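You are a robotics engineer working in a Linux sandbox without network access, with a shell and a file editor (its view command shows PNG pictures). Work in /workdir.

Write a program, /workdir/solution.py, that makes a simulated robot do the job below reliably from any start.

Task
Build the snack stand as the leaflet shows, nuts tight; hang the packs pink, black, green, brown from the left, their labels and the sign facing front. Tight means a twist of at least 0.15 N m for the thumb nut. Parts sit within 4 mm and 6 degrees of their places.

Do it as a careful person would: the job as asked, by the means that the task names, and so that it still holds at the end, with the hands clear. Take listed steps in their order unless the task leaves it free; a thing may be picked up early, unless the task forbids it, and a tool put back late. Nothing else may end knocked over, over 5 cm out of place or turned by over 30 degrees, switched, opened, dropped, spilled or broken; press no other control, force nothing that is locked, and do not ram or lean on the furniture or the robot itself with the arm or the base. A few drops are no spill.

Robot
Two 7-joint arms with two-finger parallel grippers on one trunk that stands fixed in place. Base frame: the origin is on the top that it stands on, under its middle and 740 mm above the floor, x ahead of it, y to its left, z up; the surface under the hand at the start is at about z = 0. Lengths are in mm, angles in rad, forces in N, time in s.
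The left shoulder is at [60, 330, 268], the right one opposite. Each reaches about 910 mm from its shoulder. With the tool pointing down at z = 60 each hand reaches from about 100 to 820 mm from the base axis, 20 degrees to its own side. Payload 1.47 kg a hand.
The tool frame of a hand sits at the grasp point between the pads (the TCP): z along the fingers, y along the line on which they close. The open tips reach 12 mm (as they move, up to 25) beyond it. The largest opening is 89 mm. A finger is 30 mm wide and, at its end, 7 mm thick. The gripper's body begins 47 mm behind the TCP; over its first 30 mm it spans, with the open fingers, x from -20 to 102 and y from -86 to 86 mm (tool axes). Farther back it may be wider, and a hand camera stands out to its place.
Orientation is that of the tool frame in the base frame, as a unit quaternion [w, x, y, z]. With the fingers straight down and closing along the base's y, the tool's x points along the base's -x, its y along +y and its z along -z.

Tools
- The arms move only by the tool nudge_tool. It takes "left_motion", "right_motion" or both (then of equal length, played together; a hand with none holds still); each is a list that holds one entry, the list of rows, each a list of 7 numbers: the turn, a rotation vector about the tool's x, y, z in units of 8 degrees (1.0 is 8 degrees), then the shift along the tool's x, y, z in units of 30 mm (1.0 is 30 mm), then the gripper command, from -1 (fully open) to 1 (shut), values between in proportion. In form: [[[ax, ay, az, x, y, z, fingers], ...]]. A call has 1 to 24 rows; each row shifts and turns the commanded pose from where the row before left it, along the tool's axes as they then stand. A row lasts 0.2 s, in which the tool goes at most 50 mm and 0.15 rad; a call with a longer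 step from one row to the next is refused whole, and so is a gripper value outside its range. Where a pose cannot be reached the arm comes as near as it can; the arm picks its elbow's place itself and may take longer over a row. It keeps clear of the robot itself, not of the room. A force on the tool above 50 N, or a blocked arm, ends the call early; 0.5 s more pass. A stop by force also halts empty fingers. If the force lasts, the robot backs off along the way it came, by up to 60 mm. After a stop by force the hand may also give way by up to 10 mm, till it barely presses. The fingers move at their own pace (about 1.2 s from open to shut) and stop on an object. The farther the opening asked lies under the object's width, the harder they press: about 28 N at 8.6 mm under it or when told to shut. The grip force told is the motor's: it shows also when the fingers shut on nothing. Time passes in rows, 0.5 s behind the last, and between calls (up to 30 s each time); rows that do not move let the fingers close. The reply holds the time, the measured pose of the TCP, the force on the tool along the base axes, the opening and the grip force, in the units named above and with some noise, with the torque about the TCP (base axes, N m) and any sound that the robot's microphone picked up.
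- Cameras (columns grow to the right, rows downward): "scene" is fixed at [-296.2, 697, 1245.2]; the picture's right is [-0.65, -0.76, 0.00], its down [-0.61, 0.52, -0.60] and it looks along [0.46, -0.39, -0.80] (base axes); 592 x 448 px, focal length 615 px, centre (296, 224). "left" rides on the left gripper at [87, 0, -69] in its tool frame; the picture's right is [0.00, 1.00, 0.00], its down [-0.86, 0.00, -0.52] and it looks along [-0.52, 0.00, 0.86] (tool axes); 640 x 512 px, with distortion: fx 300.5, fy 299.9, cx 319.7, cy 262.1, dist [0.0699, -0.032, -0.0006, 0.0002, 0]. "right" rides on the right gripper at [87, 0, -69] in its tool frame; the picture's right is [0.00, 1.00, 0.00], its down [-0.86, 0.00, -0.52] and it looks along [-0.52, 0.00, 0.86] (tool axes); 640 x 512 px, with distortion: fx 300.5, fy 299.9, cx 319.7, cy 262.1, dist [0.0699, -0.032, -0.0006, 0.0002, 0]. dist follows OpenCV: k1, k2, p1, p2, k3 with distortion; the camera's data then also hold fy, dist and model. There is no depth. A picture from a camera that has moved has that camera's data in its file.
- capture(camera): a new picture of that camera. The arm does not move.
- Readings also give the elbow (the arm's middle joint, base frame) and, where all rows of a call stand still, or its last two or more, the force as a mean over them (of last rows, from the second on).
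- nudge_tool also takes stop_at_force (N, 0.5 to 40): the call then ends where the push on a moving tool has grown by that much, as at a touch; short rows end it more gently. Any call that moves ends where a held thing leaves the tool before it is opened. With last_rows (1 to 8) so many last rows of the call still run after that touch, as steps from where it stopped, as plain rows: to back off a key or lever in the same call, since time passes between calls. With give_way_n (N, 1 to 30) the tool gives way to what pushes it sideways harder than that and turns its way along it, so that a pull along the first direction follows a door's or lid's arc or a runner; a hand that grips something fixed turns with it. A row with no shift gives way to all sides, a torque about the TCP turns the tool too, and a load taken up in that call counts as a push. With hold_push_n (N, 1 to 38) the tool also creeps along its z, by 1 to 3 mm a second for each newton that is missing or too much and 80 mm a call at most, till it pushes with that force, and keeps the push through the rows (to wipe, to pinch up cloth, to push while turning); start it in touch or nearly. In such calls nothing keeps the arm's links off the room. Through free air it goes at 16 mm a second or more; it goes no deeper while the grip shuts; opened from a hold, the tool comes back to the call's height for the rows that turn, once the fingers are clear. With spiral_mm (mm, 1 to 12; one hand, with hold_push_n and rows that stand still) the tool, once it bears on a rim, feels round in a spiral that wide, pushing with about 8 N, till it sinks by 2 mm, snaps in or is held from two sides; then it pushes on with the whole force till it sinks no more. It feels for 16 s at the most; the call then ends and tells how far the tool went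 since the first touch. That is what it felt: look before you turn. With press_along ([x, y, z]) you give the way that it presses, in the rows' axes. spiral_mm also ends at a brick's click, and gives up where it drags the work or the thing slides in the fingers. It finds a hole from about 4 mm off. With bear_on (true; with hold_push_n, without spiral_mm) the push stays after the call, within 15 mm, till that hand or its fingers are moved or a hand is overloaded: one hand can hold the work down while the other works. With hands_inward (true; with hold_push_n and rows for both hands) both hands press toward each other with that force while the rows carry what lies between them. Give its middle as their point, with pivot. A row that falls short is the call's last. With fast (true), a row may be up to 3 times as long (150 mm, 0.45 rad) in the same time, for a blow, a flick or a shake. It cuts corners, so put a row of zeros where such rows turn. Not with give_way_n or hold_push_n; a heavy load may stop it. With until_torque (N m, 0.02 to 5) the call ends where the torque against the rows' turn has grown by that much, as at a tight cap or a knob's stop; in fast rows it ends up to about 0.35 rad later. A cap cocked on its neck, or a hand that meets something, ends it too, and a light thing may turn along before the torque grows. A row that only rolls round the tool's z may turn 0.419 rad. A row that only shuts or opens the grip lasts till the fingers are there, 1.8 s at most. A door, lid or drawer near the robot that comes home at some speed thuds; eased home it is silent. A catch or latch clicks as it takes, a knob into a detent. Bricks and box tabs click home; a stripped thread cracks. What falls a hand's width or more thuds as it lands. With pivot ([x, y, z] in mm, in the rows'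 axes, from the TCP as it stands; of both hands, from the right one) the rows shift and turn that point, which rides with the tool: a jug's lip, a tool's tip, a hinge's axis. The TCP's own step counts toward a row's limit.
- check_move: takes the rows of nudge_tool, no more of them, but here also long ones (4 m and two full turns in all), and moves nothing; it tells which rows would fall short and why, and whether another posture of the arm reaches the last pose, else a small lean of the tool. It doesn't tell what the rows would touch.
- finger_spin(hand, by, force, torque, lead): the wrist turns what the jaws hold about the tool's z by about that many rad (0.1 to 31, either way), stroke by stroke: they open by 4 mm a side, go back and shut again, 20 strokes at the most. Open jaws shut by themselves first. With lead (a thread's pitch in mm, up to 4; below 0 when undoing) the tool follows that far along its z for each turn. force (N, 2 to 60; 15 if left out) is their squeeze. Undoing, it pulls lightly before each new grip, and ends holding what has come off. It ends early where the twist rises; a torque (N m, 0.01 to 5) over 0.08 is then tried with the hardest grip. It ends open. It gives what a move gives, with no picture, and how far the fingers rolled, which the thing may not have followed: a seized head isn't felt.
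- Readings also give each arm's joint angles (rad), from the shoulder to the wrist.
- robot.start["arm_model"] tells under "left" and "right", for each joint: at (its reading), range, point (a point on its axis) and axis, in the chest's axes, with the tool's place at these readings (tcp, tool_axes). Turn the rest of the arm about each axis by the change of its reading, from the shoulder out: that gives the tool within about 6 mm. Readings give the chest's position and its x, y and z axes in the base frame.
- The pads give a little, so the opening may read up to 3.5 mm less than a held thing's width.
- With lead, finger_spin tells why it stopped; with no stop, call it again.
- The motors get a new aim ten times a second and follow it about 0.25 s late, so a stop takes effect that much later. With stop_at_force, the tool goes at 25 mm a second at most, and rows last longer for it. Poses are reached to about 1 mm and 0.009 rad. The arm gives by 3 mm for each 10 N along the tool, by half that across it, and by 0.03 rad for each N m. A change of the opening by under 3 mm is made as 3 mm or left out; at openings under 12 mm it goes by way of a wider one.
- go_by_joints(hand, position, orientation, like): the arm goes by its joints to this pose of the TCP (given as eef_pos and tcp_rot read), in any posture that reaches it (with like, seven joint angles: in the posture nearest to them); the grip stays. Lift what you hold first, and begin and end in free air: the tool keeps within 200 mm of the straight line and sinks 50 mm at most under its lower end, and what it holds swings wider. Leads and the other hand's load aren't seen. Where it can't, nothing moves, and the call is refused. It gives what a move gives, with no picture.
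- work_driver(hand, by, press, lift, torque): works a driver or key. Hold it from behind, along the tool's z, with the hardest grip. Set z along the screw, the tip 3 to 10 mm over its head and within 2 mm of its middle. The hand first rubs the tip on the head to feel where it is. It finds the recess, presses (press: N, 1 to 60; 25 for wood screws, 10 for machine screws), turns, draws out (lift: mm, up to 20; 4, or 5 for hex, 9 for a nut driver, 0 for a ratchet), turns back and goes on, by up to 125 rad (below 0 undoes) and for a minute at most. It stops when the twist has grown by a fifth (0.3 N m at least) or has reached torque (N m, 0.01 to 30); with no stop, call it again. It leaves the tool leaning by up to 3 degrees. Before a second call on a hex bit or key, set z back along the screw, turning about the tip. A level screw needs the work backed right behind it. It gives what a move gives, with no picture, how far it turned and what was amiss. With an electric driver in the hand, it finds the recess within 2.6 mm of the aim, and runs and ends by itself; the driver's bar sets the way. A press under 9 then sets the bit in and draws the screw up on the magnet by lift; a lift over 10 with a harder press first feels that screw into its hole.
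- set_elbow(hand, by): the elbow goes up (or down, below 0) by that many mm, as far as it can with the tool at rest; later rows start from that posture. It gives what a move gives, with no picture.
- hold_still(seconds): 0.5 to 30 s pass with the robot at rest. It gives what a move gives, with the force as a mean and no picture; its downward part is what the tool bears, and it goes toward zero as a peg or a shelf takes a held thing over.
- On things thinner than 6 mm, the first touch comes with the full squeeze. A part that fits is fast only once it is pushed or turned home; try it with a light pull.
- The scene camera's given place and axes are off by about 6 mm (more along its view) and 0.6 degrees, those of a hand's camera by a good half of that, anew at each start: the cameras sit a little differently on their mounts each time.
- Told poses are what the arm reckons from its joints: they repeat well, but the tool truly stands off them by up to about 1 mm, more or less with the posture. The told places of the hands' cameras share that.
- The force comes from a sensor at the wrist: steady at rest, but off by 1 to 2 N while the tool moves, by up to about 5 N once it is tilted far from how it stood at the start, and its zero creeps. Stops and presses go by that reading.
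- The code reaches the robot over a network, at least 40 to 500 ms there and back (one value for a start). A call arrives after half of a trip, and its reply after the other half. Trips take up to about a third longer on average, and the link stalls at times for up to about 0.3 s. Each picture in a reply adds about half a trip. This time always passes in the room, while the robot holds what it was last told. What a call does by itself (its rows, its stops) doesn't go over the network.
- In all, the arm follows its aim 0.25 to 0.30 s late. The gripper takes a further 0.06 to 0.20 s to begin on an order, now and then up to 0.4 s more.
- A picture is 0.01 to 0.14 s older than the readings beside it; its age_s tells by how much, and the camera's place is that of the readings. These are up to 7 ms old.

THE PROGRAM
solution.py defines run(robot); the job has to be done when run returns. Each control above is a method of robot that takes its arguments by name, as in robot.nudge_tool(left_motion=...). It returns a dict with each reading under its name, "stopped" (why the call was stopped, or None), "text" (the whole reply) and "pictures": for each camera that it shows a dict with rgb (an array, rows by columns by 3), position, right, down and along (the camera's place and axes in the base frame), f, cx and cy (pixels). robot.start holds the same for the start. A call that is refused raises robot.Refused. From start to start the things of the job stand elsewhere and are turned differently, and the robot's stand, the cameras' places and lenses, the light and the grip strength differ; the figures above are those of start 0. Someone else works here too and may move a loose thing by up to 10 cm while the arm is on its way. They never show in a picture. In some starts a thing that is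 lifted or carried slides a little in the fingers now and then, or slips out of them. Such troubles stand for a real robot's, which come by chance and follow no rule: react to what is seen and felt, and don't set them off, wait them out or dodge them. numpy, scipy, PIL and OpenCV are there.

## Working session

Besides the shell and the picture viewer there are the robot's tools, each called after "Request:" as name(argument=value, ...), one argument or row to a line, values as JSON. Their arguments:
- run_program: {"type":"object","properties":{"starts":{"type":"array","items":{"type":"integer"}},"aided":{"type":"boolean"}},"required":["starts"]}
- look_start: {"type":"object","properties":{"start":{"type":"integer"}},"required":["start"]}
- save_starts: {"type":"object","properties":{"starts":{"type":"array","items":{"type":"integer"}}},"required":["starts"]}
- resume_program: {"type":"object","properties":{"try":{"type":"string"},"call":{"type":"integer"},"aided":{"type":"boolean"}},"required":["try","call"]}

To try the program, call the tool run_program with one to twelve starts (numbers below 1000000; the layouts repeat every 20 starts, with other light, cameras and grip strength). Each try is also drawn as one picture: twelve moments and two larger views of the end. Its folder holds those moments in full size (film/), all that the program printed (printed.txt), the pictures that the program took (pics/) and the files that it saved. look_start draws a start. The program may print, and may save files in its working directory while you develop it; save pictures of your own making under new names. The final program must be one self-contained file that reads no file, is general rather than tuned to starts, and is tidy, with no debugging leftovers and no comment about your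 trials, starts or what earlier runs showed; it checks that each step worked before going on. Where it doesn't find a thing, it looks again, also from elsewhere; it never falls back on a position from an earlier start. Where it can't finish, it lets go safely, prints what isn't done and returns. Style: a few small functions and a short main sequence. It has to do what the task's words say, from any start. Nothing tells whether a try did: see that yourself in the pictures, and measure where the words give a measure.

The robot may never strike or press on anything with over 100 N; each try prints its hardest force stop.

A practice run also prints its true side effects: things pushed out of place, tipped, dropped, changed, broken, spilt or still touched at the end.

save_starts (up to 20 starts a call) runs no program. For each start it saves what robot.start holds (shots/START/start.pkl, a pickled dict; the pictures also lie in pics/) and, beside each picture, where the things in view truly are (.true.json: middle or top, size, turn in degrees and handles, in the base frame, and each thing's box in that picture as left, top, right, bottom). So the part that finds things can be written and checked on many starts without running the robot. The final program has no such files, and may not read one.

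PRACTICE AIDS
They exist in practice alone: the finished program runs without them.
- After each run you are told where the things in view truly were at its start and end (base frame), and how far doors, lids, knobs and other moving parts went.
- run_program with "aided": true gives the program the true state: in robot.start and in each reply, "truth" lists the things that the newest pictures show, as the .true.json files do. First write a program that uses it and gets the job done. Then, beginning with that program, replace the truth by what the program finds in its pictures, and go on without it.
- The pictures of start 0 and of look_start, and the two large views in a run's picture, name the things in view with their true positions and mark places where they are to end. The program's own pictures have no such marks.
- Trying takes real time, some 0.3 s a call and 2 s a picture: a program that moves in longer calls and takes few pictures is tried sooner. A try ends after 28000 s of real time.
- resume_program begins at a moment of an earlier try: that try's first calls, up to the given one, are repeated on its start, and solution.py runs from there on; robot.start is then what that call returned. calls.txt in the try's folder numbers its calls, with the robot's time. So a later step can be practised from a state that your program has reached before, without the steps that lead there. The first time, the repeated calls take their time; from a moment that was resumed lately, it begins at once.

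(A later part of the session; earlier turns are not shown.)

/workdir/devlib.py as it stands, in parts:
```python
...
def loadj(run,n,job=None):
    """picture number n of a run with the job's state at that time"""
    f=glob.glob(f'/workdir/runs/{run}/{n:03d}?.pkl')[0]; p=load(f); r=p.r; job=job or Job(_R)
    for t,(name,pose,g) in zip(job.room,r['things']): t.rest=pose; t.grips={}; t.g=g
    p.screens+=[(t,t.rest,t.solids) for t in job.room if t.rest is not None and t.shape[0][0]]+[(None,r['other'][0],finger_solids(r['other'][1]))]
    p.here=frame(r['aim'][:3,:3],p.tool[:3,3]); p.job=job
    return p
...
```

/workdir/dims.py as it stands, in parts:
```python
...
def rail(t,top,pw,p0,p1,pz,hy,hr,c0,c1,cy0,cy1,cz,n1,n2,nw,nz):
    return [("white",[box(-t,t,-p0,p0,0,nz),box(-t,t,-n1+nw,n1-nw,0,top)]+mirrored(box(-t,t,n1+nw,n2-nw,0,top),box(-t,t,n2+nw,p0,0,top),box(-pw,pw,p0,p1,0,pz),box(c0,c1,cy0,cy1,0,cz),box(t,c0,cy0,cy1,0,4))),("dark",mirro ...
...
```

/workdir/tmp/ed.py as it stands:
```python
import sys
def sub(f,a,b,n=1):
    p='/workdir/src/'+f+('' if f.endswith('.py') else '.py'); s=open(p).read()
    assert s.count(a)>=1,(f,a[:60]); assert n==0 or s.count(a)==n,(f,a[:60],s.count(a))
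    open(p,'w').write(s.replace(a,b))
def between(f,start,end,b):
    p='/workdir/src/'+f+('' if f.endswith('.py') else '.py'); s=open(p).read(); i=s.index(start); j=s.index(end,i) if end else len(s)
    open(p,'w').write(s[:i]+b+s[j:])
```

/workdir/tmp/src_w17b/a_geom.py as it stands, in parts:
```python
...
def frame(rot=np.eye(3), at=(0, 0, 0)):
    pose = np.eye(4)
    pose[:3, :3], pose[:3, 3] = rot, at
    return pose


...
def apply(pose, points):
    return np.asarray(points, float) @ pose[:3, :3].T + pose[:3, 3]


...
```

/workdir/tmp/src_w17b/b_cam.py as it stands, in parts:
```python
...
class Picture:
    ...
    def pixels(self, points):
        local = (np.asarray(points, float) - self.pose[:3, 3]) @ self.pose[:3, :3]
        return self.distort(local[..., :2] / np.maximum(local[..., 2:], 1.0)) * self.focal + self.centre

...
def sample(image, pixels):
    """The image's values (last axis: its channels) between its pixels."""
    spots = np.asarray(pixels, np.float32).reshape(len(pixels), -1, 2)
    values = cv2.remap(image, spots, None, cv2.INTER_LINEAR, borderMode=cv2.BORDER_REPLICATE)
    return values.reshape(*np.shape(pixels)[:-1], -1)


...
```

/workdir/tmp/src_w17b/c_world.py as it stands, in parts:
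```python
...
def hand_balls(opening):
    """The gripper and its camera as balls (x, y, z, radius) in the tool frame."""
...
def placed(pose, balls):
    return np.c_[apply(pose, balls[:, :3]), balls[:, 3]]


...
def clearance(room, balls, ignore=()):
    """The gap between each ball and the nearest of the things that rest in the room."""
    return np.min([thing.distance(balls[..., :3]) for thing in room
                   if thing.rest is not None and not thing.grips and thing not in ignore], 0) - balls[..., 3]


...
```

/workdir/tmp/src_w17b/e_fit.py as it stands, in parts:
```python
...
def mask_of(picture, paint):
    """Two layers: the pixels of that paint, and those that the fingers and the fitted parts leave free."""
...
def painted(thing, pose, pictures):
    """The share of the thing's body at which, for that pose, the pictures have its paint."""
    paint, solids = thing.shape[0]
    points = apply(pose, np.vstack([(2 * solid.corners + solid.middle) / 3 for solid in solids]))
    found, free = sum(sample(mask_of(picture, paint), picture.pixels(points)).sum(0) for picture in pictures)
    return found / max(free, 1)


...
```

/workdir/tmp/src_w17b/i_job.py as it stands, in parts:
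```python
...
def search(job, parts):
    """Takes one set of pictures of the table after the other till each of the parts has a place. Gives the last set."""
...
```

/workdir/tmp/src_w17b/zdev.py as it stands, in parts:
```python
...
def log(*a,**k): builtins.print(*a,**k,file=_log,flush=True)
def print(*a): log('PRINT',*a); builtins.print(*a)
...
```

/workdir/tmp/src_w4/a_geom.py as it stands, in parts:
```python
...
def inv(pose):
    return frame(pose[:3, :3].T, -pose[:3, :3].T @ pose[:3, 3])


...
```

```bash
cd /workdir; for s in 119 104 102 107; do echo "## $s"; grep -n "PRINT\|plan \|DROP\|OVERT" runs/057_start$s/log.txt | cut -c1-150 | tail -n +3; done
```

```text
## 119
273:DROP thumb nut [271. 262. 277.]
276:PRINT thumb nut: it slipped from the left hand
334:    * plan left seat 0 25.6 [228.9 249.8  52. ] y-113.6 z[0.18 0.37] [ 288.  -135.3  221.9] y-101.1 z[0.081 0.396]
375:PRINT thumb nut: the thumb nut doesn't sit as it should
416:    * plan left lying 0 25.6 [ 284.4 -139.7  216.5] y60.0 z[0.354 0.612] [463.7 439.2  50.8] y90.1 z[ 0.002 -0.707]
438:    * plan left seat 0 25.6 [463.8 404.2  61.2] y90.1 z[-0.002  0.809] [ 279.4 -147.7  207.9] y-121.1 z[0.306 0.5  ]
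477:    * plan left seat 0 14.6 [324.9 328.2  49.2] y90.4 z[-0.011 -0.258] [295.1 191.1 218.2] y88.9 z[-0.002 -0.26 ]
519:    * plan left seat 0 14.6 [399.4 324.3  49.8] y-88.9 z[0.016 0.009] [293.2 101.8 219.2] y-91.1 z[-0.004 -0.001]
531:DROP hook [320. -21. 284.]
534:PRINT hook: it slipped from the left hand
589:    * plan left seat 0 16.6 [432.5 404.7  56.3] y-25.2 z[ 0.015 -0.016] [296.2 101.8 232.2] y-1.1 z[-0.004 -0.001]
630:    * plan left upright 0 14.6 [302.4 411.4  54.2] y-49.8 z[ 0.172 -0.189] [457.7 352.4  80. ] y30.1 z[0.224 0.13 ]
656:    * plan left seat 0 16.6 [476.  335.9  63.9] y120.3 z[-0.367  0.624] [454.5 372.4  60.3] y120.1 z[ 0.354 -0.612]
684:    * plan left seat 0 16.6 [474.4 339.6  60.3] y119.3 z[-0.375  0.629] [452.5 336.1  64.1] y-119.9 z[0.353 0.613]
705:OVERTURNED [463.9 356.1  60.7] y60.1 z[-0. -0.]
715:    * plan left lying 0 16.6 [453.9 337.5  61.7] y62.0 z[0.321 0.611] [471.8 342.5  61.4] y-59.9 z[-0.354  0.612]
742:    * plan left seat 0 16.6 [448.8 378.7  62.6] y-58.2 z[ 0.364 -0.579] [268.  16. 220.] y179.0 z[ 0.703 -0.014]
805:    * plan left lying 0 14.6 [428.5  11.7  37.7] y-79.0 z[ 0.128 -0.644] [462.2 352.9  62.3] y60.1 z[0.353 0.613]
834:    * plan left upright 0 14.6 [472.1 371.2  60.2] y-119.5 z[-0.352 -0.634] [453.  337.   62.2] y-119.9 z[0.353 0.613]
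864:    * plan left seat 0 14.6 [472.2 359.8  69.1] y-127.6 z[-0.    -0.014] [289.7 -71.1 218.8] y-91.1 z[ 0.012 -0.001]
880:PRINT hook: the rail is not where it was
887:PRINT hook: the rail is not where it was
894:PRINT hook: the rail is not where it was
955:    * plan left seat 0 14.6 [473.6 360.2  69.1] y51.9 z[-0.001 -0.01 ] [285.8 -68.4 218.8] y91.2 z[ 0.012 -0.001]
## 104
245:DROP thumb nut [374.  79. 251.]
248:PRINT thumb nut: it slipped from the left hand
304:    * plan left seat 0 25.6 [392.3  34.2  31.2] y-1.3 z[0.069 0.003] [ 268.  -266.8  215.6] y-146.8 z[0.178 0.115]
339:    * plan left seat 0 14.6 [405.8 244.9  49.7] y86.6 z[-0.023 -0.001] [316.9  56.4 220.2] y83.1 z[0.01  0.002]
392:    * plan left lying 0 14.6 [376.1 171.1  29.9] y98.9 z[ 0.062 -0.233] [476.1 279.4  59.7] y-123.4 z[0.142 0.216]
422:    * plan left upright 0 14.6 [482.2 289.   60.2] y-123.3 z[-0.39  -0.609] [452.  262.8  62.2] y-153.4 z[0.632 0.317]
451:    * plan left seat 0 14.6 [473.7 273.2  69.1] y-152.7 z[-0.004  0.014] [307.8 -29.6 219.6] y83.4 z[-0.001  0.002]
462:DROP hook [ 447. -162.  268.]
465:PRINT hook: it slipped from the left hand
528:    * plan right upright 0 16.6 [409.1 354.4  46.7] y52.5 z[0.281 0.357] [468.4 273.   74.9] y-3.4 z[ 0.706 -0.042]
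571:    * plan right seat 0 14.6 [470.9 268.7  68.5] y85.5 z[0.026 0.26 ] [307.3 -33.7 219.1] y83.4 z[0.029 0.259]
628:    * plan left upright 0 14.6 [278.5 273.   43.2] y86.7 z[-0.003  0.014] [472.3 272.8  69. ] y-63.4 z[-0. -0.]
664:    * plan left upright 0 14.6 [472.1 274.6  69.3] y116.6 z[-0.024  0.006] [472.3 272.8  69. ] y116.6 z[-0. -0.]
694:    * plan left anyhow 0 17.65 [472.3 272.4  65. ] y-150.0 z[0. 0.] [472.3 272.8  65. ] y-3.4 z[-0. -0.]
724:    * plan left upright 0 16.6 [472.2 272.6  70.1] y-5.8 z[ 0.002 -0.001] [472.3 272.8  70. ] y-3.4 z[-0. -0.]
754:    * plan left anyhow 0 17.9 [471.6 273.4  63.4] y-0.0 z[-0. -0.] [472.3 272.8  63.4] y-3.4 z[-0. -0.]
775:PRINT hook: the hook can't be turned as needed
832:    * plan left seat 0 14.6 [472.1 272.8  69.1] y-95.1 z[-0.008 -0.002] [ 298.3 -115.6  219.5] y-96.5 z[0.011 0.001]
914:    * plan left lying 0 14.6 [411.2 -92.4  32.5] y2.9 z[-0.149  0.176] [465.9 284.7  57.3] y116.6 z[-0.  0.]
941:    * plan left seat 0 14.6 [466.  285.4  60.2] y116.2 z[ 0.316 -0.663] [ 290.5 -178.6  212.3] y-96.8 z[-0.078 -0.702]
## 102
286:DROP thumb nut [426. -84. 257.]
289:PRINT thumb nut: it slipped from the left hand
356:    * plan right seat 0 25.6 [429.4 -83.4  26.6] y-15.0 z[ 0.    -0.003] [ 307.6 -323.7  217.3] y81.7 z[-0.     0.004]
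367:PRINT thumb nut: the thumb nut was missed
433:    * plan left seat 0 25.6 [426.9 -80.7  28.5] y130.0 z[ 0.128 -0.151] [ 308.1 -319.8  215.4] y81.8 z[-0.03  -0.201]
442:PRINT thumb nut: the thumb nut was missed
505:    * plan left seat 0 25.6 [425.7 -86.2  29.2] y-150.2 z[0.163 0.107] [ 308.3 -318.9  219.9] y81.8 z[-0.03  -0.201]
546:    * plan left seat 0 14.6 [395.4 142.6  49.8] y90.8 z[ 0.028 -0.01 ] [299.4  -3.8 220.2] y91.7 z[-0.005  0.004]
588:    * plan left seat 0 14.6 [321.1 143.6  49.8] y89.3 z[ 0.018 -0.006] [301.  -89.5 219.5] y91.8 z[-0.001  0.003]
602:DROP hook [438.  10. 201.]
605:PRINT hook: it slipped from the left hand
656:    * plan right seat 0 14.6 [435.7 260.6  39.1] y93.9 z[-0.012 -0.002] [300.7 -80.5 219.5] y91.8 z[-0.001  0.003]
732:    * plan left upright 0 14.6 [497.6 103.8  39. ] y157.6 z[-0.006 -0.004] [463.8 170.2  69.1] y119.7 z[-0.  0.]
761:    * plan left upright 0 14.6 [461.3 174.8  69.3] y-59.7 z[-0.026  0.006] [460.8 175.4  69.1] y149.7 z[-0.  0.]
788:    * plan left upright 0 14.6 [461.3 175.1  69.3] y-30.6 z[0.002 0.022] [460.8 175.4  69.1] y119.7 z[-0.  0.]
815:    * plan left upright 0 16.6 [461.3 175.3  70.3] y-150.3 z[-0.021 -0.001] [460.8 175.4  70.1] y-150.3 z[-0.  0.]
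845:    * plan left anyhow 0 16.96 [461.2 175.9  65. ] y-150.0 z[0. 0.] [460.8 175.4  65. ] y-120.3 z[-0.  0.]
866:PRINT hook: the hook can't be turned as needed
917:    * plan left seat 0 14.6 [460.7 175.5  69.3] y-30.5 z[-0.016 -0.007] [ 304.9 -176.3  219.8] y92.0 z[0.    0.003]
1031:    * plan left lying 0 14.6 [563.1 -36.7  31.9] y-140.4 z[-0.039 -0.041] [454.6 187.6  61.9] y-60.2 z[-0.  0.]
1058:    * plan left seat 0 14.6 [452.9 191.8  60.3] y119.7 z[ 0.348 -0.631] [ 306.2 -240.3  212.6] y-88.6 z[ 0.025 -0.705]
## 107
225:DROP thumb nut [222.  56. 268.]
228:PRINT thumb nut: it slipped from the left hand
284:    * plan right seat 0 25.6 [236.1  37.5  52. ] y-169.8 z[0.4   0.064] [ 250.  -207.5  222.3] y-103.6 z[0.099 0.393]
286:PRINT thumb nut: the right hand can't reach the thumb nut
389:    * plan right seat 0 25.6 [230.7  43.7  52.2] y150.0 z[ 0.358 -0.207] [ 252.1 -214.3  222.7] y-83.6 z[-0.042  0.402]
437:    * plan left seat 0 14.6 [347.3 356.5  49.7] y-90.7 z[-0.007  0.   ] [272.1 114.4 219.2] y-93.6 z[-0.001 -0.002]
478:    * plan left seat 0 14.6 [271.7 356.7  49.8] y89.8 z[-0.013 -0.005] [266.6  29.3 219.4] y86.2 z[-0.001 -0.002]
489:DROP hook [380. 137. 255.]
492:PRINT hook: it slipped from the left hand
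544:    * plan right seat 0 16.6 [331.7 272.6  56.1] y-154.7 z[0.009 0.005] [266.6  29.3 232.5] y176.2 z[-0.001 -0.002]
590:    * plan left upright 0 14.6 [456.9 253.3  39.3] y131.4 z[0.027 0.01 ] [406.5 332.1  69. ] y-59.9 z[-0. -0.]
618:    * plan left upright 0 16.6 [411.2 324.1  71.8] y-150.3 z[-0.03   0.003] [411.  324.3  71.5] y-149.9 z[-0. -0.]
645:    * plan left upright 0 14.6 [411.7 323.7  69.2] y-59.3 z[-0.021  0.01 ] [411.  324.3  69. ] y-59.9 z[-0. -0.]
675:    * plan left anyhow 0 17.03 [410.2 325.   65. ] y30.0 z[-0. -0.] [411.  324.3  65. ] y120.1 z[-0. -0.]
702:    * plan left seat 0 16.6 [399.5 343.2  64.8] y-59.2 z[ 0.366 -0.592] [401.5 340.7  60.3] y120.1 z[ 0.354 -0.612]
730:    * plan left upright 0 16.6 [402.6 338.8  60.3] y-57.8 z[ 0.351 -0.589] [411.  302.4  63.2] y-89.9 z[-0.001  0.707]
759:    * plan left upright 0 16.6 [411.2 324.3  71.5] y90.0 z[-0.     0.003] [411.  324.3  71.5] y90.1 z[-0. -0.]
786:    * plan left upright 0 16.6 [410.8 324.7  71.6] y-90.6 z[-0.007 -0.002] [411.  324.3  71.5] y90.1 z[-0. -0.]
816:    * plan left anyhow 0 20.22 [411.2 324.3  63.5] y105.0 z[ 0. -0.] [411.  324.3  63.5] y135.1 z[-0. -0.]
843:    * plan left upright 0 16.6 [413.4 322.6  71.6] y135.6 z[-0.005 -0.009] [411.  324.3  71.5] y30.1 z[-0. -0.]
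861:PRINT hook: the hook can't be turned as needed
906:    * plan left seat 0 14.6 [411.2 324.7  69.2] y-59.4 z[-0.017  0.004] [260.  -56.6 219.5] y86.4 z[ 0.011 -0.003]
953:    * plan left upright 0 16.6 [442.5 189.3  30.7] y-41.4 z[ 0.534 -0.454] [410.7 301.   64.3] y-89.9 z[-0.001  0.707]
982:    * plan left seat 0 14.6 [411.6 322.8  69.1] y0.1 z[-0.003 -0.003] [ 255.1 -141.7  219.6] y-93.7 z[ 0.004 -0.002]
```

```bash
cd /workdir; cat > tmp/e1.py <<'E'
from ed import *
sub('e_fit','''    found, free = sum(sample(mask_of(picture, paint), picture.pixels(points)).sum(0) for picture in pictures)
''','''    found, free = sum((sample(mask_of(picture, paint), picture.pixels(points)).sum(0) for picture in pictures), np.zeros(2))
''')
E
PYTHONPATH=tmp python tmp/e1.py; for s in 105 109 111 114 119; do echo "## $s"; awk '/DROP thumb/{f=1} /step 7/{f=0} f' runs/057_start$s/log.txt | grep "PRINT\|plan \|enter\|nut in hand" | sed 's/ *\* //' | cut -c1-135 | awk '/^enter/{printf "%s ", $2; e=1; next} {if(e)print ""; e=0; print}'; echo; done
```

```text
## 105
PRINT thumb nut: it slipped from the left hand
plan right seat 0 25.6 [367.8  42.1  28.1] y10.0 z[-0.008  0.007] [ 254.6 -167.2  216.5] y81.3 z[-0.012 -0.004]
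PRINT thumb nut: the thumb nut was missed
plan right seat 0 25.6 [367.9  42.6  26.7] y-150.0 z[ 0.001 -0.009] [ 254.5 -167.2  215. ] y81.3 z[-0.012 -0.004]
PRINT thumb nut: the thumb nut was missed
plan right seat 0 25.6 [363.1  45.6  30. ] y150.0 z[-0.013 -0.011] [ 255.5 -161.3  217.9] y81.3 z[-0.012 -0.004]
thumb nut in hand [ 250.7 -192.3  237.3] y-158.6 z[0.011 0.013] 0.77 [-0.429 -0.061  0.744 -0.125 -0.508 -0.03 ]
-1.74 
PRINT thumb nut: the thumb nut doesn't sit as it should
plan right as it is 0 25.6 [ 257.2 -174.2  216.6] y100.0 z[-0.123  0.696] [410.  317.1  61. ] y59.9 z[0.354 0.612]
thumb nut in hand [400.7 301.3  87.1] y-40.1 z[-0.004 -0.006] 0.53 [ 0.269 -0.001 -0.929  0.021 -0.377 -0.01 ]
plan left lying 0 25.6 [410.  317.1  61. ] y59.9 z[0.354 0.612] [414.1 407.   50.9] y89.9 z[-0.001 -0.707]
thumb nut in hand [414.2 362.6  89.4] y-0.1 z[-0.001 -1.   ] 0.67 [ 0.012  0.002  0.397 -0.019  0.118  0.008]
plan right seat 0 25.6 [414.1 370.3  58.8] y89.9 z[0.001 0.809] [ 253.5 -181.7  210.8] y-98.7 z[0.089 0.578]
thumb nut in hand [ 259.4 -141.9  238. ] y-178.7 z[0.01  0.074] 0.73 [-1.732  0.015 -0.868  0.002  4.107 -0.035]
6.42 4.72 6.32 4.52 6.62 7.02 6.72 6.62 6.42 6.92 6.62 6.82 6.72 
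PRINT thumb nut: the thumb nut doesn't go in
thumb nut in hand [ 259.4 -141.1  239.7] y-178.7 z[-0.003 -0.009] 0.75 [-0.642  0.022 -0.694  0.005 -0.712 -0.056]
7.48 7.48 7.38 7.28 6.88 7.38 7.48 6.88 6.88 7.38 7.28 7.18 7.08 
PRINT thumb nut: the thumb nut doesn't go in
thumb nut in hand [420.8 388.3 101.9] y-0.1 z[-0.003 -1.   ] 0.57 [ 0.017  0.015  0.068 -0.033 -0.593 -0.01 ]
3.7 3.87 3.12 
plan right seat 0 25.6 [419.7 372.8  59.7] y89.5 z[0.006 0.775] [ 252.9 -180.9  213.6] y-98.8 z[0.087 0.578]
thumb nut in hand [ 259.6 -141.9  238. ] y-178.8 z[-0.016 -0.122] 0.32 [ 2.35   0.003  0.456 -0.071 -7.312  0.03 ]
6.3 6.3 6.4 6.2 6.2 6.4 6.5 6.1 6.1 6.3 6.1 6.2 6.3 
PRINT thumb nut: the thumb nut doesn't go in
thumb nut in hand [ 258.9 -141.7  238.4] y-178.8 z[ 0.    -0.001] 0.81 [-0.043 -0.028  0.069  0.078 -0.269  0.016]
6.52 6.42 6.42 6.52 6.22 6.42 6.42 5.92 6.42 6.62 6.62 6.22 6.52 
PRINT thumb nut: the thumb nut doesn't go in
PRINT GAVE UP 4 the thumb nut could not be fitted
thumb nut in hand [422.1 392.3 104.2] y0.7 z[-0.006 -0.995] 0.79 [ 0.42  -0.071  0.134  0.081 -2.472  0.135]
-1.74 
## 109
PRINT thumb nut: it slipped from the left hand
plan right seat 0 25.6 [389.2   9.   26.2] y-170.0 z[0.012 0.01 ] [ 264.  -217.   214.3] y-100.8 z[ 0.003 -0.003]
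PRINT thumb nut: the thumb nut was missed
plan right seat 0 25.6 [386.1   8.9  26.6] y10.0 z[ 0.013 -0.009] [ 264.4 -220.   218.8] y99.2 z[ 0.003 -0.003]
thumb nut in hand [ 267.7 -240.6  236.2] y-0.8 z[-0.006  0.022] 0.81 [ 1.457 -0.015  0.342  0.036 -1.094 -0.022]
-1.42 
PRINT thumb nut: the thumb nut doesn't sit as it should
plan left lying 0 25.6 [ 267.1 -209.   217.1] y-120.0 z[-0.354 -0.612] [448.1 387.8  50.8] y84.1 z[-0.073 -0.703]
thumb nut in hand [443.1 344.3  88.5] y174.3 z[-0.103 -0.995] 0.66 [ 0.177  0.008  0.275 -0.04   0.324  0.023]
plan left seat 0 25.6 [443.4 341.7  58.3] y84.1 z[0.083 0.805] [ 271.3 -203.1  219.3] y59.2 z[-0.306 -0.506]
thumb nut in hand [ 250.7 -238.   236.7] y119.1 z[-0.014 -0.001] 0.81 [-0.175  0.073  0.424 -0.73   0.707  0.424]
7.2 7.3 7.3 7.2 7.3 7.3 7.3 7.2 7.2 7.4 7.3 7.1 7.0 
PRINT thumb nut: the thumb nut doesn't go in
thumb nut in hand [ 250.9 -238.3  237.3] y119.0 z[-0.004 -0.002] 0.83 [-0.395 -0.013  0.279 -0.223  0.475  0.211]
7.1 7.3 7.3 7.1 6.9 7.2 7.2 7.3 7.2 7.3 7.2 7.3 7.2 
PRINT thumb nut: the thumb nut doesn't go in
thumb nut in hand [ 250.6 -238.3  236.8] y118.9 z[-0.001 -0.005] 0.83 [-0.477 -0.043  0.145  0.006  0.533  0.113]
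7.52 7.42 7.52 7.32 7.42 7.32 7.42 7.32 7.52 7.62 7.32 7.22 7.22 
PRINT thumb nut: the thumb nut doesn't go in
thumb nut in hand [446.1 369.5 101.9] y174.4 z[-0.098 -0.995] 0.78 [-0.295 -0.065  0.291  0.236  0.373 -0.023]
-0.05 
plan right seat 0 25.6 [433.8 353.6  64.1] y109.7 z[0.283 0.783] [ 275.6 -237.1  208.2] y-60.9 z[-0.284  0.512]
thumb nut in hand [ 253.3 -196.6  235.1] y99.0 z[-0.016  0.032] 0.57 [-0.003 -0.019  0.463 -0.064  1.868  0.108]
-0.15 
## 111
PRINT thumb nut: it slipped from the left hand
plan left seat 0 25.6 [299.7 256.2  32.2] y-170.0 z[-0.019 -0.01 ] [ 238.5 -263.1  220. ] y58.7 z[ 0.008 -0.   ]
thumb nut in hand [ 227.3 -282.8  236.5] y138.7 z[-0.     0.023] 0.66 [-0.206  0.085  1.216 -0.298 -1.323  0.063]
5.18 5.08 4.98 -1.72 
PRINT thumb nut: the thumb nut doesn't sit as it should
plan left lying 0 25.6 [ 244.1 -255.3  216. ] y-120.0 z[-0.354 -0.612] [408.9 349.8  50.8] y93.6 z[ 0.044 -0.706]
thumb nut in hand [411.7 305.1  90.6] y-176.9 z[ 0.065 -0.998] 0.65 [-0.901  0.07   0.031 -0.114 -1.109 -0.089]
plan left seat 0 25.6 [411.8 303.6  58.3] y93.6 z[-0.05   0.807] [ 249.  -247.3  219.6] y58.5 z[-0.308 -0.501]
thumb nut in hand [ 227.1 -283.   238.3] y118.4 z[-0.008 -0.011] 0.75 [-1.762 -0.031  0.082 -0.021  0.769  0.086]
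6.4 6.3 6.2 6.2 6.2 6.3 6.2 6.1 6.3 6.4 6.1 6.1 6.0 
PRINT thumb nut: the thumb nut doesn't go in
thumb nut in hand [410.6 333.2 103.2] y-175.0 z[ 0.053 -0.997] 0.73 [-1.461  0.148  0.217 -0.359  4.069 -0.012]
-1.12 
plan left seat 0 25.6 [408.4 345.6  55.4] y-86.3 z[ 0.043 -0.816] [ 243.7 -248.5  215.2] y78.7 z[-0.126 -0.575]
thumb nut in hand [ 236.3 -286.5  236.8] y-101.6 z[ 0.004 -0.005] 0.75 [-0.516  0.029  0.167 -0.197  0.257  0.094]
7.0 6.7 -0.5 
PRINT thumb nut: the thumb nut doesn't sit as it should
plan left lying 0 25.6 [ 245.  -255.6  215.7] y-120.0 z[-0.354 -0.612] [409.  349.9  50.8] y93.6 z[ 0.044 -0.706]
thumb nut in hand [411.9 305.8  90.1] y-176.6 z[ 0.065 -0.998] 0.64 [-0.575  0.067  0.326 -0.113 -0.534 -0.09 ]
plan left seat 0 25.6 [411.8 303.6  58.3] y93.6 z[-0.05   0.807] [ 249.4 -248.3  218.5] y58.7 z[-0.305 -0.501]
thumb nut in hand [ 228.  -283.9  236.8] y118.9 z[-0.008 -0.018] 0.73 [-1.788  0.142  0.493  0.024  1.072 -0.23 ]
6.57 6.57 6.67 6.67 6.47 6.77 6.47 6.77 6.67 6.57 6.67 6.57 6.57 
PRINT thumb nut: the thumb nut doesn't go in
thumb nut in hand [ 227.8 -283.6  235.8] y118.6 z[-0.001 -0.006] 0.72 [-0.551 -0.028  0.405  0.155  0.207 -0.047]
6.85 6.75 6.75 6.95 6.95 6.75 6.75 7.05 6.85 6.55 6.85 6.65 7.05 
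PRINT thumb nut: the thumb nut doesn't go in
thumb nut in hand [413.5 332.7 102.4] y-176.1 z[ 0.048 -0.998] 0.72 [-1.207  0.028  0.354 -0.378  2.797  0.314]
-1.69 
plan left seat 0 25.6 [412.4 345.7  55.3] y-87.3 z[ 0.039 -0.816] [ 244.1 -248.7  214.6] y79.1 z[-0.127 -0.575]
thumb nut in hand [ 236.7 -286.9  235.3] y-101.4 z[0.019 0.038] 0.83 [ 0.309  0.051  0.514 -0.129 -2.297  0.001]
7.16 7.16 7.16 7.16 7.06 7.16 7.06 7.16 7.16 7.46 7.06 7.16 7.16 
PRINT thumb nut: the thumb nut doesn't go in
thumb nut in hand [ 236.5 -286.4  235.9] y-101.4 z[0.014 0.004] 0.84 [-0.182  0.045  0.311  0.006 -0.343 -0.076]
7.29 7.29 7.19 7.19 7.29 7.29 7.29 -0.31 
PRINT thumb nut: the thumb nut doesn't sit as it should
PRINT GAVE UP 4 the thumb nut could not be fitted

## 114
PRINT thumb nut: it slipped from the left hand
plan right seat 0 25.6 [250.6 123.3  52.1] y30.1 z[-0.37  -0.209] [216.4  96.1 221.5] y-96.8 z[0.05  0.403]
thumb nut in hand [220.4 129.  236.6] y143.2 z[-0.     0.021] 0.81 [-0.428  0.028  0.999  0.027  1.14   0.007]
7.5 7.5 7.5 7.7 7.8 7.6 7.8 7.7 7.8 7.6 7.5 7.6 7.5 
PRINT thumb nut: the thumb nut doesn't go in
thumb nut in hand [220.2 128.3 237.2] y143.2 z[ 0.002 -0.004] 0.85 [-0.344  0.027  0.236 -0.218 -0.246  0.135]
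0.68 
## 119
PRINT thumb nut: it slipped from the left hand
plan left seat 0 25.6 [228.9 249.8  52. ] y-113.6 z[0.18 0.37] [ 288.  -135.3  221.9] y-101.1 z[0.081 0.396]
thumb nut in hand [ 293.6 -106.8  236.3] y-61.2 z[ 0.003 -0.002] 0.76 [ 0.37  -0.062  0.965 -0.314 -0.244  0.191]
-2.94 
PRINT thumb nut: the thumb nut doesn't sit as it should
plan left lying 0 25.6 [ 284.4 -139.7  216.5] y60.0 z[0.354 0.612] [463.7 439.2  50.8] y90.1 z[ 0.002 -0.707]
thumb nut in hand [463.5 394.7  90.2] y-0.3 z[ 0.001 -1.   ] 0.65 [-0.394 -0.033 -0.094  0.091 -0.598  0.008]
plan left seat 0 25.6 [463.8 404.2  61.2] y90.1 z[-0.002  0.809] [ 279.4 -147.7  207.9] y-121.1 z[0.306 0.5  ]
thumb nut in hand [ 301.9 -110.6  237.7] y118.8 z[0.014 0.025] 0.73 [-1.434  0.008 -1.048 -0.085  1.518  0.048]
4.01 
```

```bash
cd /workdir; cat > tmp/leaned.py <<'E'
import re
from devlib import *
for run in ['057_start105','057_start109','057_start111','057_start114','057_start119','056_start106']:
    L=open(f'runs/{run}/log.txt').read().split('\n')
    for i,l in enumerate(L):
        if 'thumb nut in hand' in l and any('rail check' in x for x in L[i:i+4]):
            n=next(int(m.group(1)) for x in L[i::-1] if (m:=re.search(r'#(\d+) picture',x)))
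            p=loadj(run,n); job=p.job; out=[]
            T=p.r['truth']; T=T['things'] if isinstance(T,dict) else T
            for j in range(i,min(i+60,len(L))):
                if 'PRINT' in L[j] or 'picture' in L[j]: break
                if '* enter' in L[j]:
                    at=np.array(re.search(r'p\[([^\]]*)\]',L[j-1]).group(1).split(),float); tool=frame(p.r['aim'][:3,:3],at)
                    B=placed(tool,hand_balls(25.6)); g=clearance([job.rail],B); out.append((float(L[j].split()[-1]),round(float(g.min()),1)))
            if out: print(run[-3:],n,p.r['side'][0],p.r['aim'][:3,2].round(2),out[:5],out[-1], apply(inv(job.rail.rest),B[g.argmin(),:3]).round(),hand_balls(25.6)[g.argmin()].round())
E
./py tmp/leaned.py
```

```text
105 116 l [ 0.06  0.4  -0.92] [(0.07, 5.8)] (0.07, 5.8) [ 15. 173.  29.] [ 15. -19.  11.   1.]
105 291 r [-0.01 -0.   -1.  ] [(-1.74, 2.8)] (-1.74, 2.8) [  18. -170.   14.] [15. 14. 24.  1.]
105 388 r [ 0.09  0.58 -0.81] [(6.42, 1.7), (4.72, 0.9), (6.32, 1.3), (4.52, 0.8), (6.62, 1.6)] (6.72, -0.1) [  10. -207.    8.] [ 15. -14.  24.   1.]
105 430 r [ 0.1   0.63 -0.77] [(7.48, 0.0), (7.48, 0.0), (7.38, -0.1), (7.28, -0.2), (6.88, -0.6)] (7.08, -0.4) [  10. -203.    9.] [ 15. -14.  24.   1.]
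105 534 r [ 0.09  0.58 -0.81] [(6.3, 1.0), (6.3, -0.0), (6.4, 0.4), (6.2, 0.7), (6.2, 1.5)] (6.3, 1.9) [   9. -209.    8.] [ 15. -14.  24.   1.]
105 576 r [ 0.1   0.64 -0.76] [(6.52, 0.6), (6.42, -0.1), (6.42, -0.2), (6.52, 0.5), (6.22, 0.2)] (6.52, -0.1) [  11. -204.    9.] [ 15. -14.  24.   1.]
109 120 l [-0.03  0.2  -0.98] [(0.48, 5.7)] (0.48, 5.7) [-12. 175.  15.] [-15. -14.  24.   1.]
109 244 r [ 0. -0. -1.] [(-1.42, 5.9)] (-1.42, 5.9) [  13. -191.   15.] [ 0. 14. 24.  1.]
109 319 l [-0.31 -0.51 -0.81] [(7.2, -1.1), (7.3, -1.6), (7.3, -1.8), (7.2, -0.0), (7.3, -0.4)] (7.0, 0.4) [  -4. -167.   25.] [ 15. -14.  18.   1.]
109 361 l [-0.32 -0.51 -0.8 ] [(7.1, 0.8), (7.3, 0.4), (7.3, -0.1), (7.1, 1.7), (6.9, 1.2)] (7.2, 2.2) [  -4. -162.   31.] [ 15. -14.  11.   1.]
109 403 l [-0.33 -0.51 -0.79] [(7.52, -0.5), (7.42, -1.0), (7.52, -1.3), (7.32, 0.5), (7.42, 0.6)] (7.22, 1.2) [  -5. -163.   26.] [ 15. -14.  18.   1.]
109 504 r [-0.28  0.51 -0.81] [(-0.15, 1.5)] (-0.15, 1.5) [  -8. -204.   11.] [ 0. 14. 24.  1.]
111 115 l [ 0.19 -0.36 -0.91] [(0.74, 0.9)] (0.74, 0.9) [ -3. 167.  30.] [-15. -14.  24.   1.]
111 189 l [ 0.01 -0.   -1.  ] [(5.18, 2.0), (5.08, 1.9), (4.98, 0.9), (-1.72, 1.7)] (-1.72, 1.7) [  -5. -172.   18.] [ 15. -14.  24.   1.]
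111 274 l [-0.31 -0.5  -0.81] [(6.4, -1.2), (6.3, -2.2), (6.2, -2.6), (6.2, -1.2), (6.2, -1.1)] (6.0, -1.0) [  -1. -162.   28.] [ 15. -14.  11.   1.]
111 370 l [-0.13 -0.57 -0.81] [(7.0, 4.2), (6.7, 3.4), (-0.5, -0.6)] (-0.5, -0.6) [ -12. -177.    9.] [ 15. -14.  24.   1.]
111 448 l [-0.3  -0.5  -0.81] [(6.57, -1.6), (6.57, -1.7), (6.67, -2.3), (6.67, -0.8), (6.47, -0.9)] (6.57, -0.9) [  -3. -165.   24.] [ 15. -14.  18.   1.]
111 490 l [-0.31 -0.51 -0.8 ] [(6.85, -0.8), (6.75, -2.5), (6.75, -1.9), (6.95, -0.3), (6.95, -0.7)] (7.05, 0.2) [  -4. -166.   24.] [ 15. -14.  18.   1.]
111 582 l [-0.13 -0.57 -0.81] [(7.16, 5.0), (7.16, 4.4), (7.16, 4.7), (7.16, 4.7), (7.06, 4.8)] (7.16, 4.8) [  18. -168.   35.] [15. 14.  1.  1.]
111 624 l [-0.12 -0.54 -0.83] [(7.29, 5.9), (7.29, 5.5), (7.19, 5.5), (7.19, 5.5), (7.29, 6.2)] (-0.31, 0.8) [  15. -182.   10.] [15. 14. 24.  1.]
114 138 l [-0.05 -0.41 -0.91] [(7.06, 8.2), (7.06, 8.6), (7.16, 7.6), (0.06, 6.2)] (0.06, 6.2) [ 15. 173.  29.] [ 15. -19.  11.   1.]
114 284 r [ 0.05  0.4  -0.91] [(7.5, 7.6), (7.5, 8.1), (7.5, 9.0), (7.7, 7.2), (7.8, 7.9)] (7.5, 8.6) [  -9. -177.   30.] [ 15. -14.  18.   1.]
114 326 r [ 0.05  0.42 -0.91] [(0.68, 6.7)] (0.68, 6.7) [ -11. -169.   29.] [ 15. -14.  11.   1.]
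119 129 l [-0.04  0.2  -0.98] [(6.8, 8.0), (6.7, 7.4), (6.7, 8.6), (6.5, 7.0), (6.6, 8.7)] (-0.5, 5.5) [-12. 174.  15.] [-15. -14.  24.   1.]
119 231 l [ 0.08  0.4  -0.91] [(-2.94, 4.7)] (-2.94, 4.7) [  12. -201.   14.] [ 15. -14.  24.   1.]
119 307 l [ 0.31  0.5  -0.81] [(4.01, 0.1)] (4.01, 0.1) [   7. -207.    8.] [  8. -14.  24.   1.]
106 118 l [ 0.24 -0.32 -0.91] [(-0.14, -1.9)] (-0.14, -1.9) [ -2. 166.  27.] [-15. -14.  24.   1.]
106 191 l [ 0.  0. -1.] [(-1.72, 6.5)] (-1.72, 6.5) [ -12. -174.   16.] [-15.  14.  24.   1.]
106 261 l [-0.23 -0.54 -0.81] [(7.63, -0.4), (7.83, -1.1), (7.73, -1.7), (7.63, -0.1), (7.53, -0.1)] (7.63, 0.6) [  -3. -163.   30.] [ 15. -14.  11.   1.]
106 356 l [-0.24 -0.54 -0.81] [(7.46, -1.4), (7.26, -1.6), (7.36, -0.5), (7.36, -2.0), (7.26, -0.7)] (7.26, -0.8) [  -3. -170.   25.] [ 15. -14.  18.   1.]
106 398 l [-0.24 -0.55 -0.8 ] [(7.21, -0.6), (7.51, -1.9), (7.61, 0.0), (7.51, -1.8), (7.51, -0.8)] (7.61, 0.0) [  -4. -169.   25.] [ 15. -14.  18.   1.]
106 440 l [-0.24 -0.55 -0.8 ] [(2.8, -2.8)] (2.8, -2.8) [  -1. -164.   26.] [ 15. -14.  11.   1.]
```

```bash
cd /workdir && ls && wc -l src/* && cat exp.py | head -80
```

```text
ba.py
build.py
devlib.py
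dims.py
dry.py
dryall
exp.py
expbase.py
fingerfit.py
lg
pics
py
runs
shots
solution.py
src
start0
tmp
tri.py
v.py
    74 src/a_geom.py
   159 src/b_cam.py
   225 src/c_world.py
   245 src/d_arm.py
    63 src/dev0.py
   129 src/e_fit.py
    37 src/f_parts.py
   102 src/g_find.py
   217 src/h_hands.py
   238 src/i_job.py
   311 src/j_small.py
    92 src/k_main.py
    24 src/kin0.py
    80 src/zdev.py
  1996 total
CAP[0]=3000
_fetch=fetch; _choose=choose; _DONE=set(); _RIGHT=[False]
def choose(job,*a):
    arms=job.arms
    if _RIGHT[0]: job.arms=arms[::-1]
    try: return _choose(job,*a)
    finally: job.arms=arms
def overturn(job,hook):
    B=job.board.rest@shift(z=30)
    for goals in ([B@l for l in HOOK_LIES[3::5] if (B@l)[1,2]>0.8],[B@l for l in HOOK_LIES[4::5]]):
        _fetch(job,hook,job.hooks,goals,HOOK_LIES)
        offer(hook,hook.goal); carry(hook,shift(z=15)@hook.goal); lower(hook,hook.goal,2.5); let_go(hook,27)
    log('OVERTURNED',show(hook.rest))
def fetch(job,part,kind,seats,lies):
    first=id(part) not in _DONE; _DONE.add(id(part)); odd=int(abs(job.base.rest[0,3]))%2
    if first and part is job.hooks[2]: overturn(job,part)
    _RIGHT[0]=not first and part in (job.hooks[1],job.nuts[1]) and (odd or part is job.hooks[1])
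    _fetch(job,part,kind,seats,lies); _RIGHT[0]=False
    if first and part in (job.nuts[1],job.hooks[1]):
        arm,=part.grips
        rng=np.random.default_rng(int(abs(job.base.rest[1,3])*100)+len(_DONE))
        for _ in range(20):
            at=np.r_[job.base.rest[:2,3]+(rng.uniform(-20,170),rng.uniform(-150,240)),rng.uniform(200,320)]
            if arm.travel(frame(arm.aim[:3,:3],at)): break
        log('DROP',part.name,at.round())
        arm.narrowest=-np.inf; play({arm:[(arm.aim,40)]}); play({arm:[(arm.aim,0)]}); arm.narrowest=5; arm.feel()
def run(robot):
    try:
        job=Job(robot)
        for k,(step,*args) in enumerate(steps(job)):
            if k in (0,1,2,3,4,7,8,9,10):
                try: persist(job,step,*args)
                except Failed as e:
                    print('GAVE UP',k,e)
                    withdraw(job); args[0].fitted=True; args[0].rest=job.rail.rest@args[1]@shift(z=14*(k<7))
                    if k<3: break
        withdraw(job); checkpoint(job,'end')
    except Exception as e:
        log(traceback.format_exc()); builtins.print('CRASH',repr(e)[:200])
```

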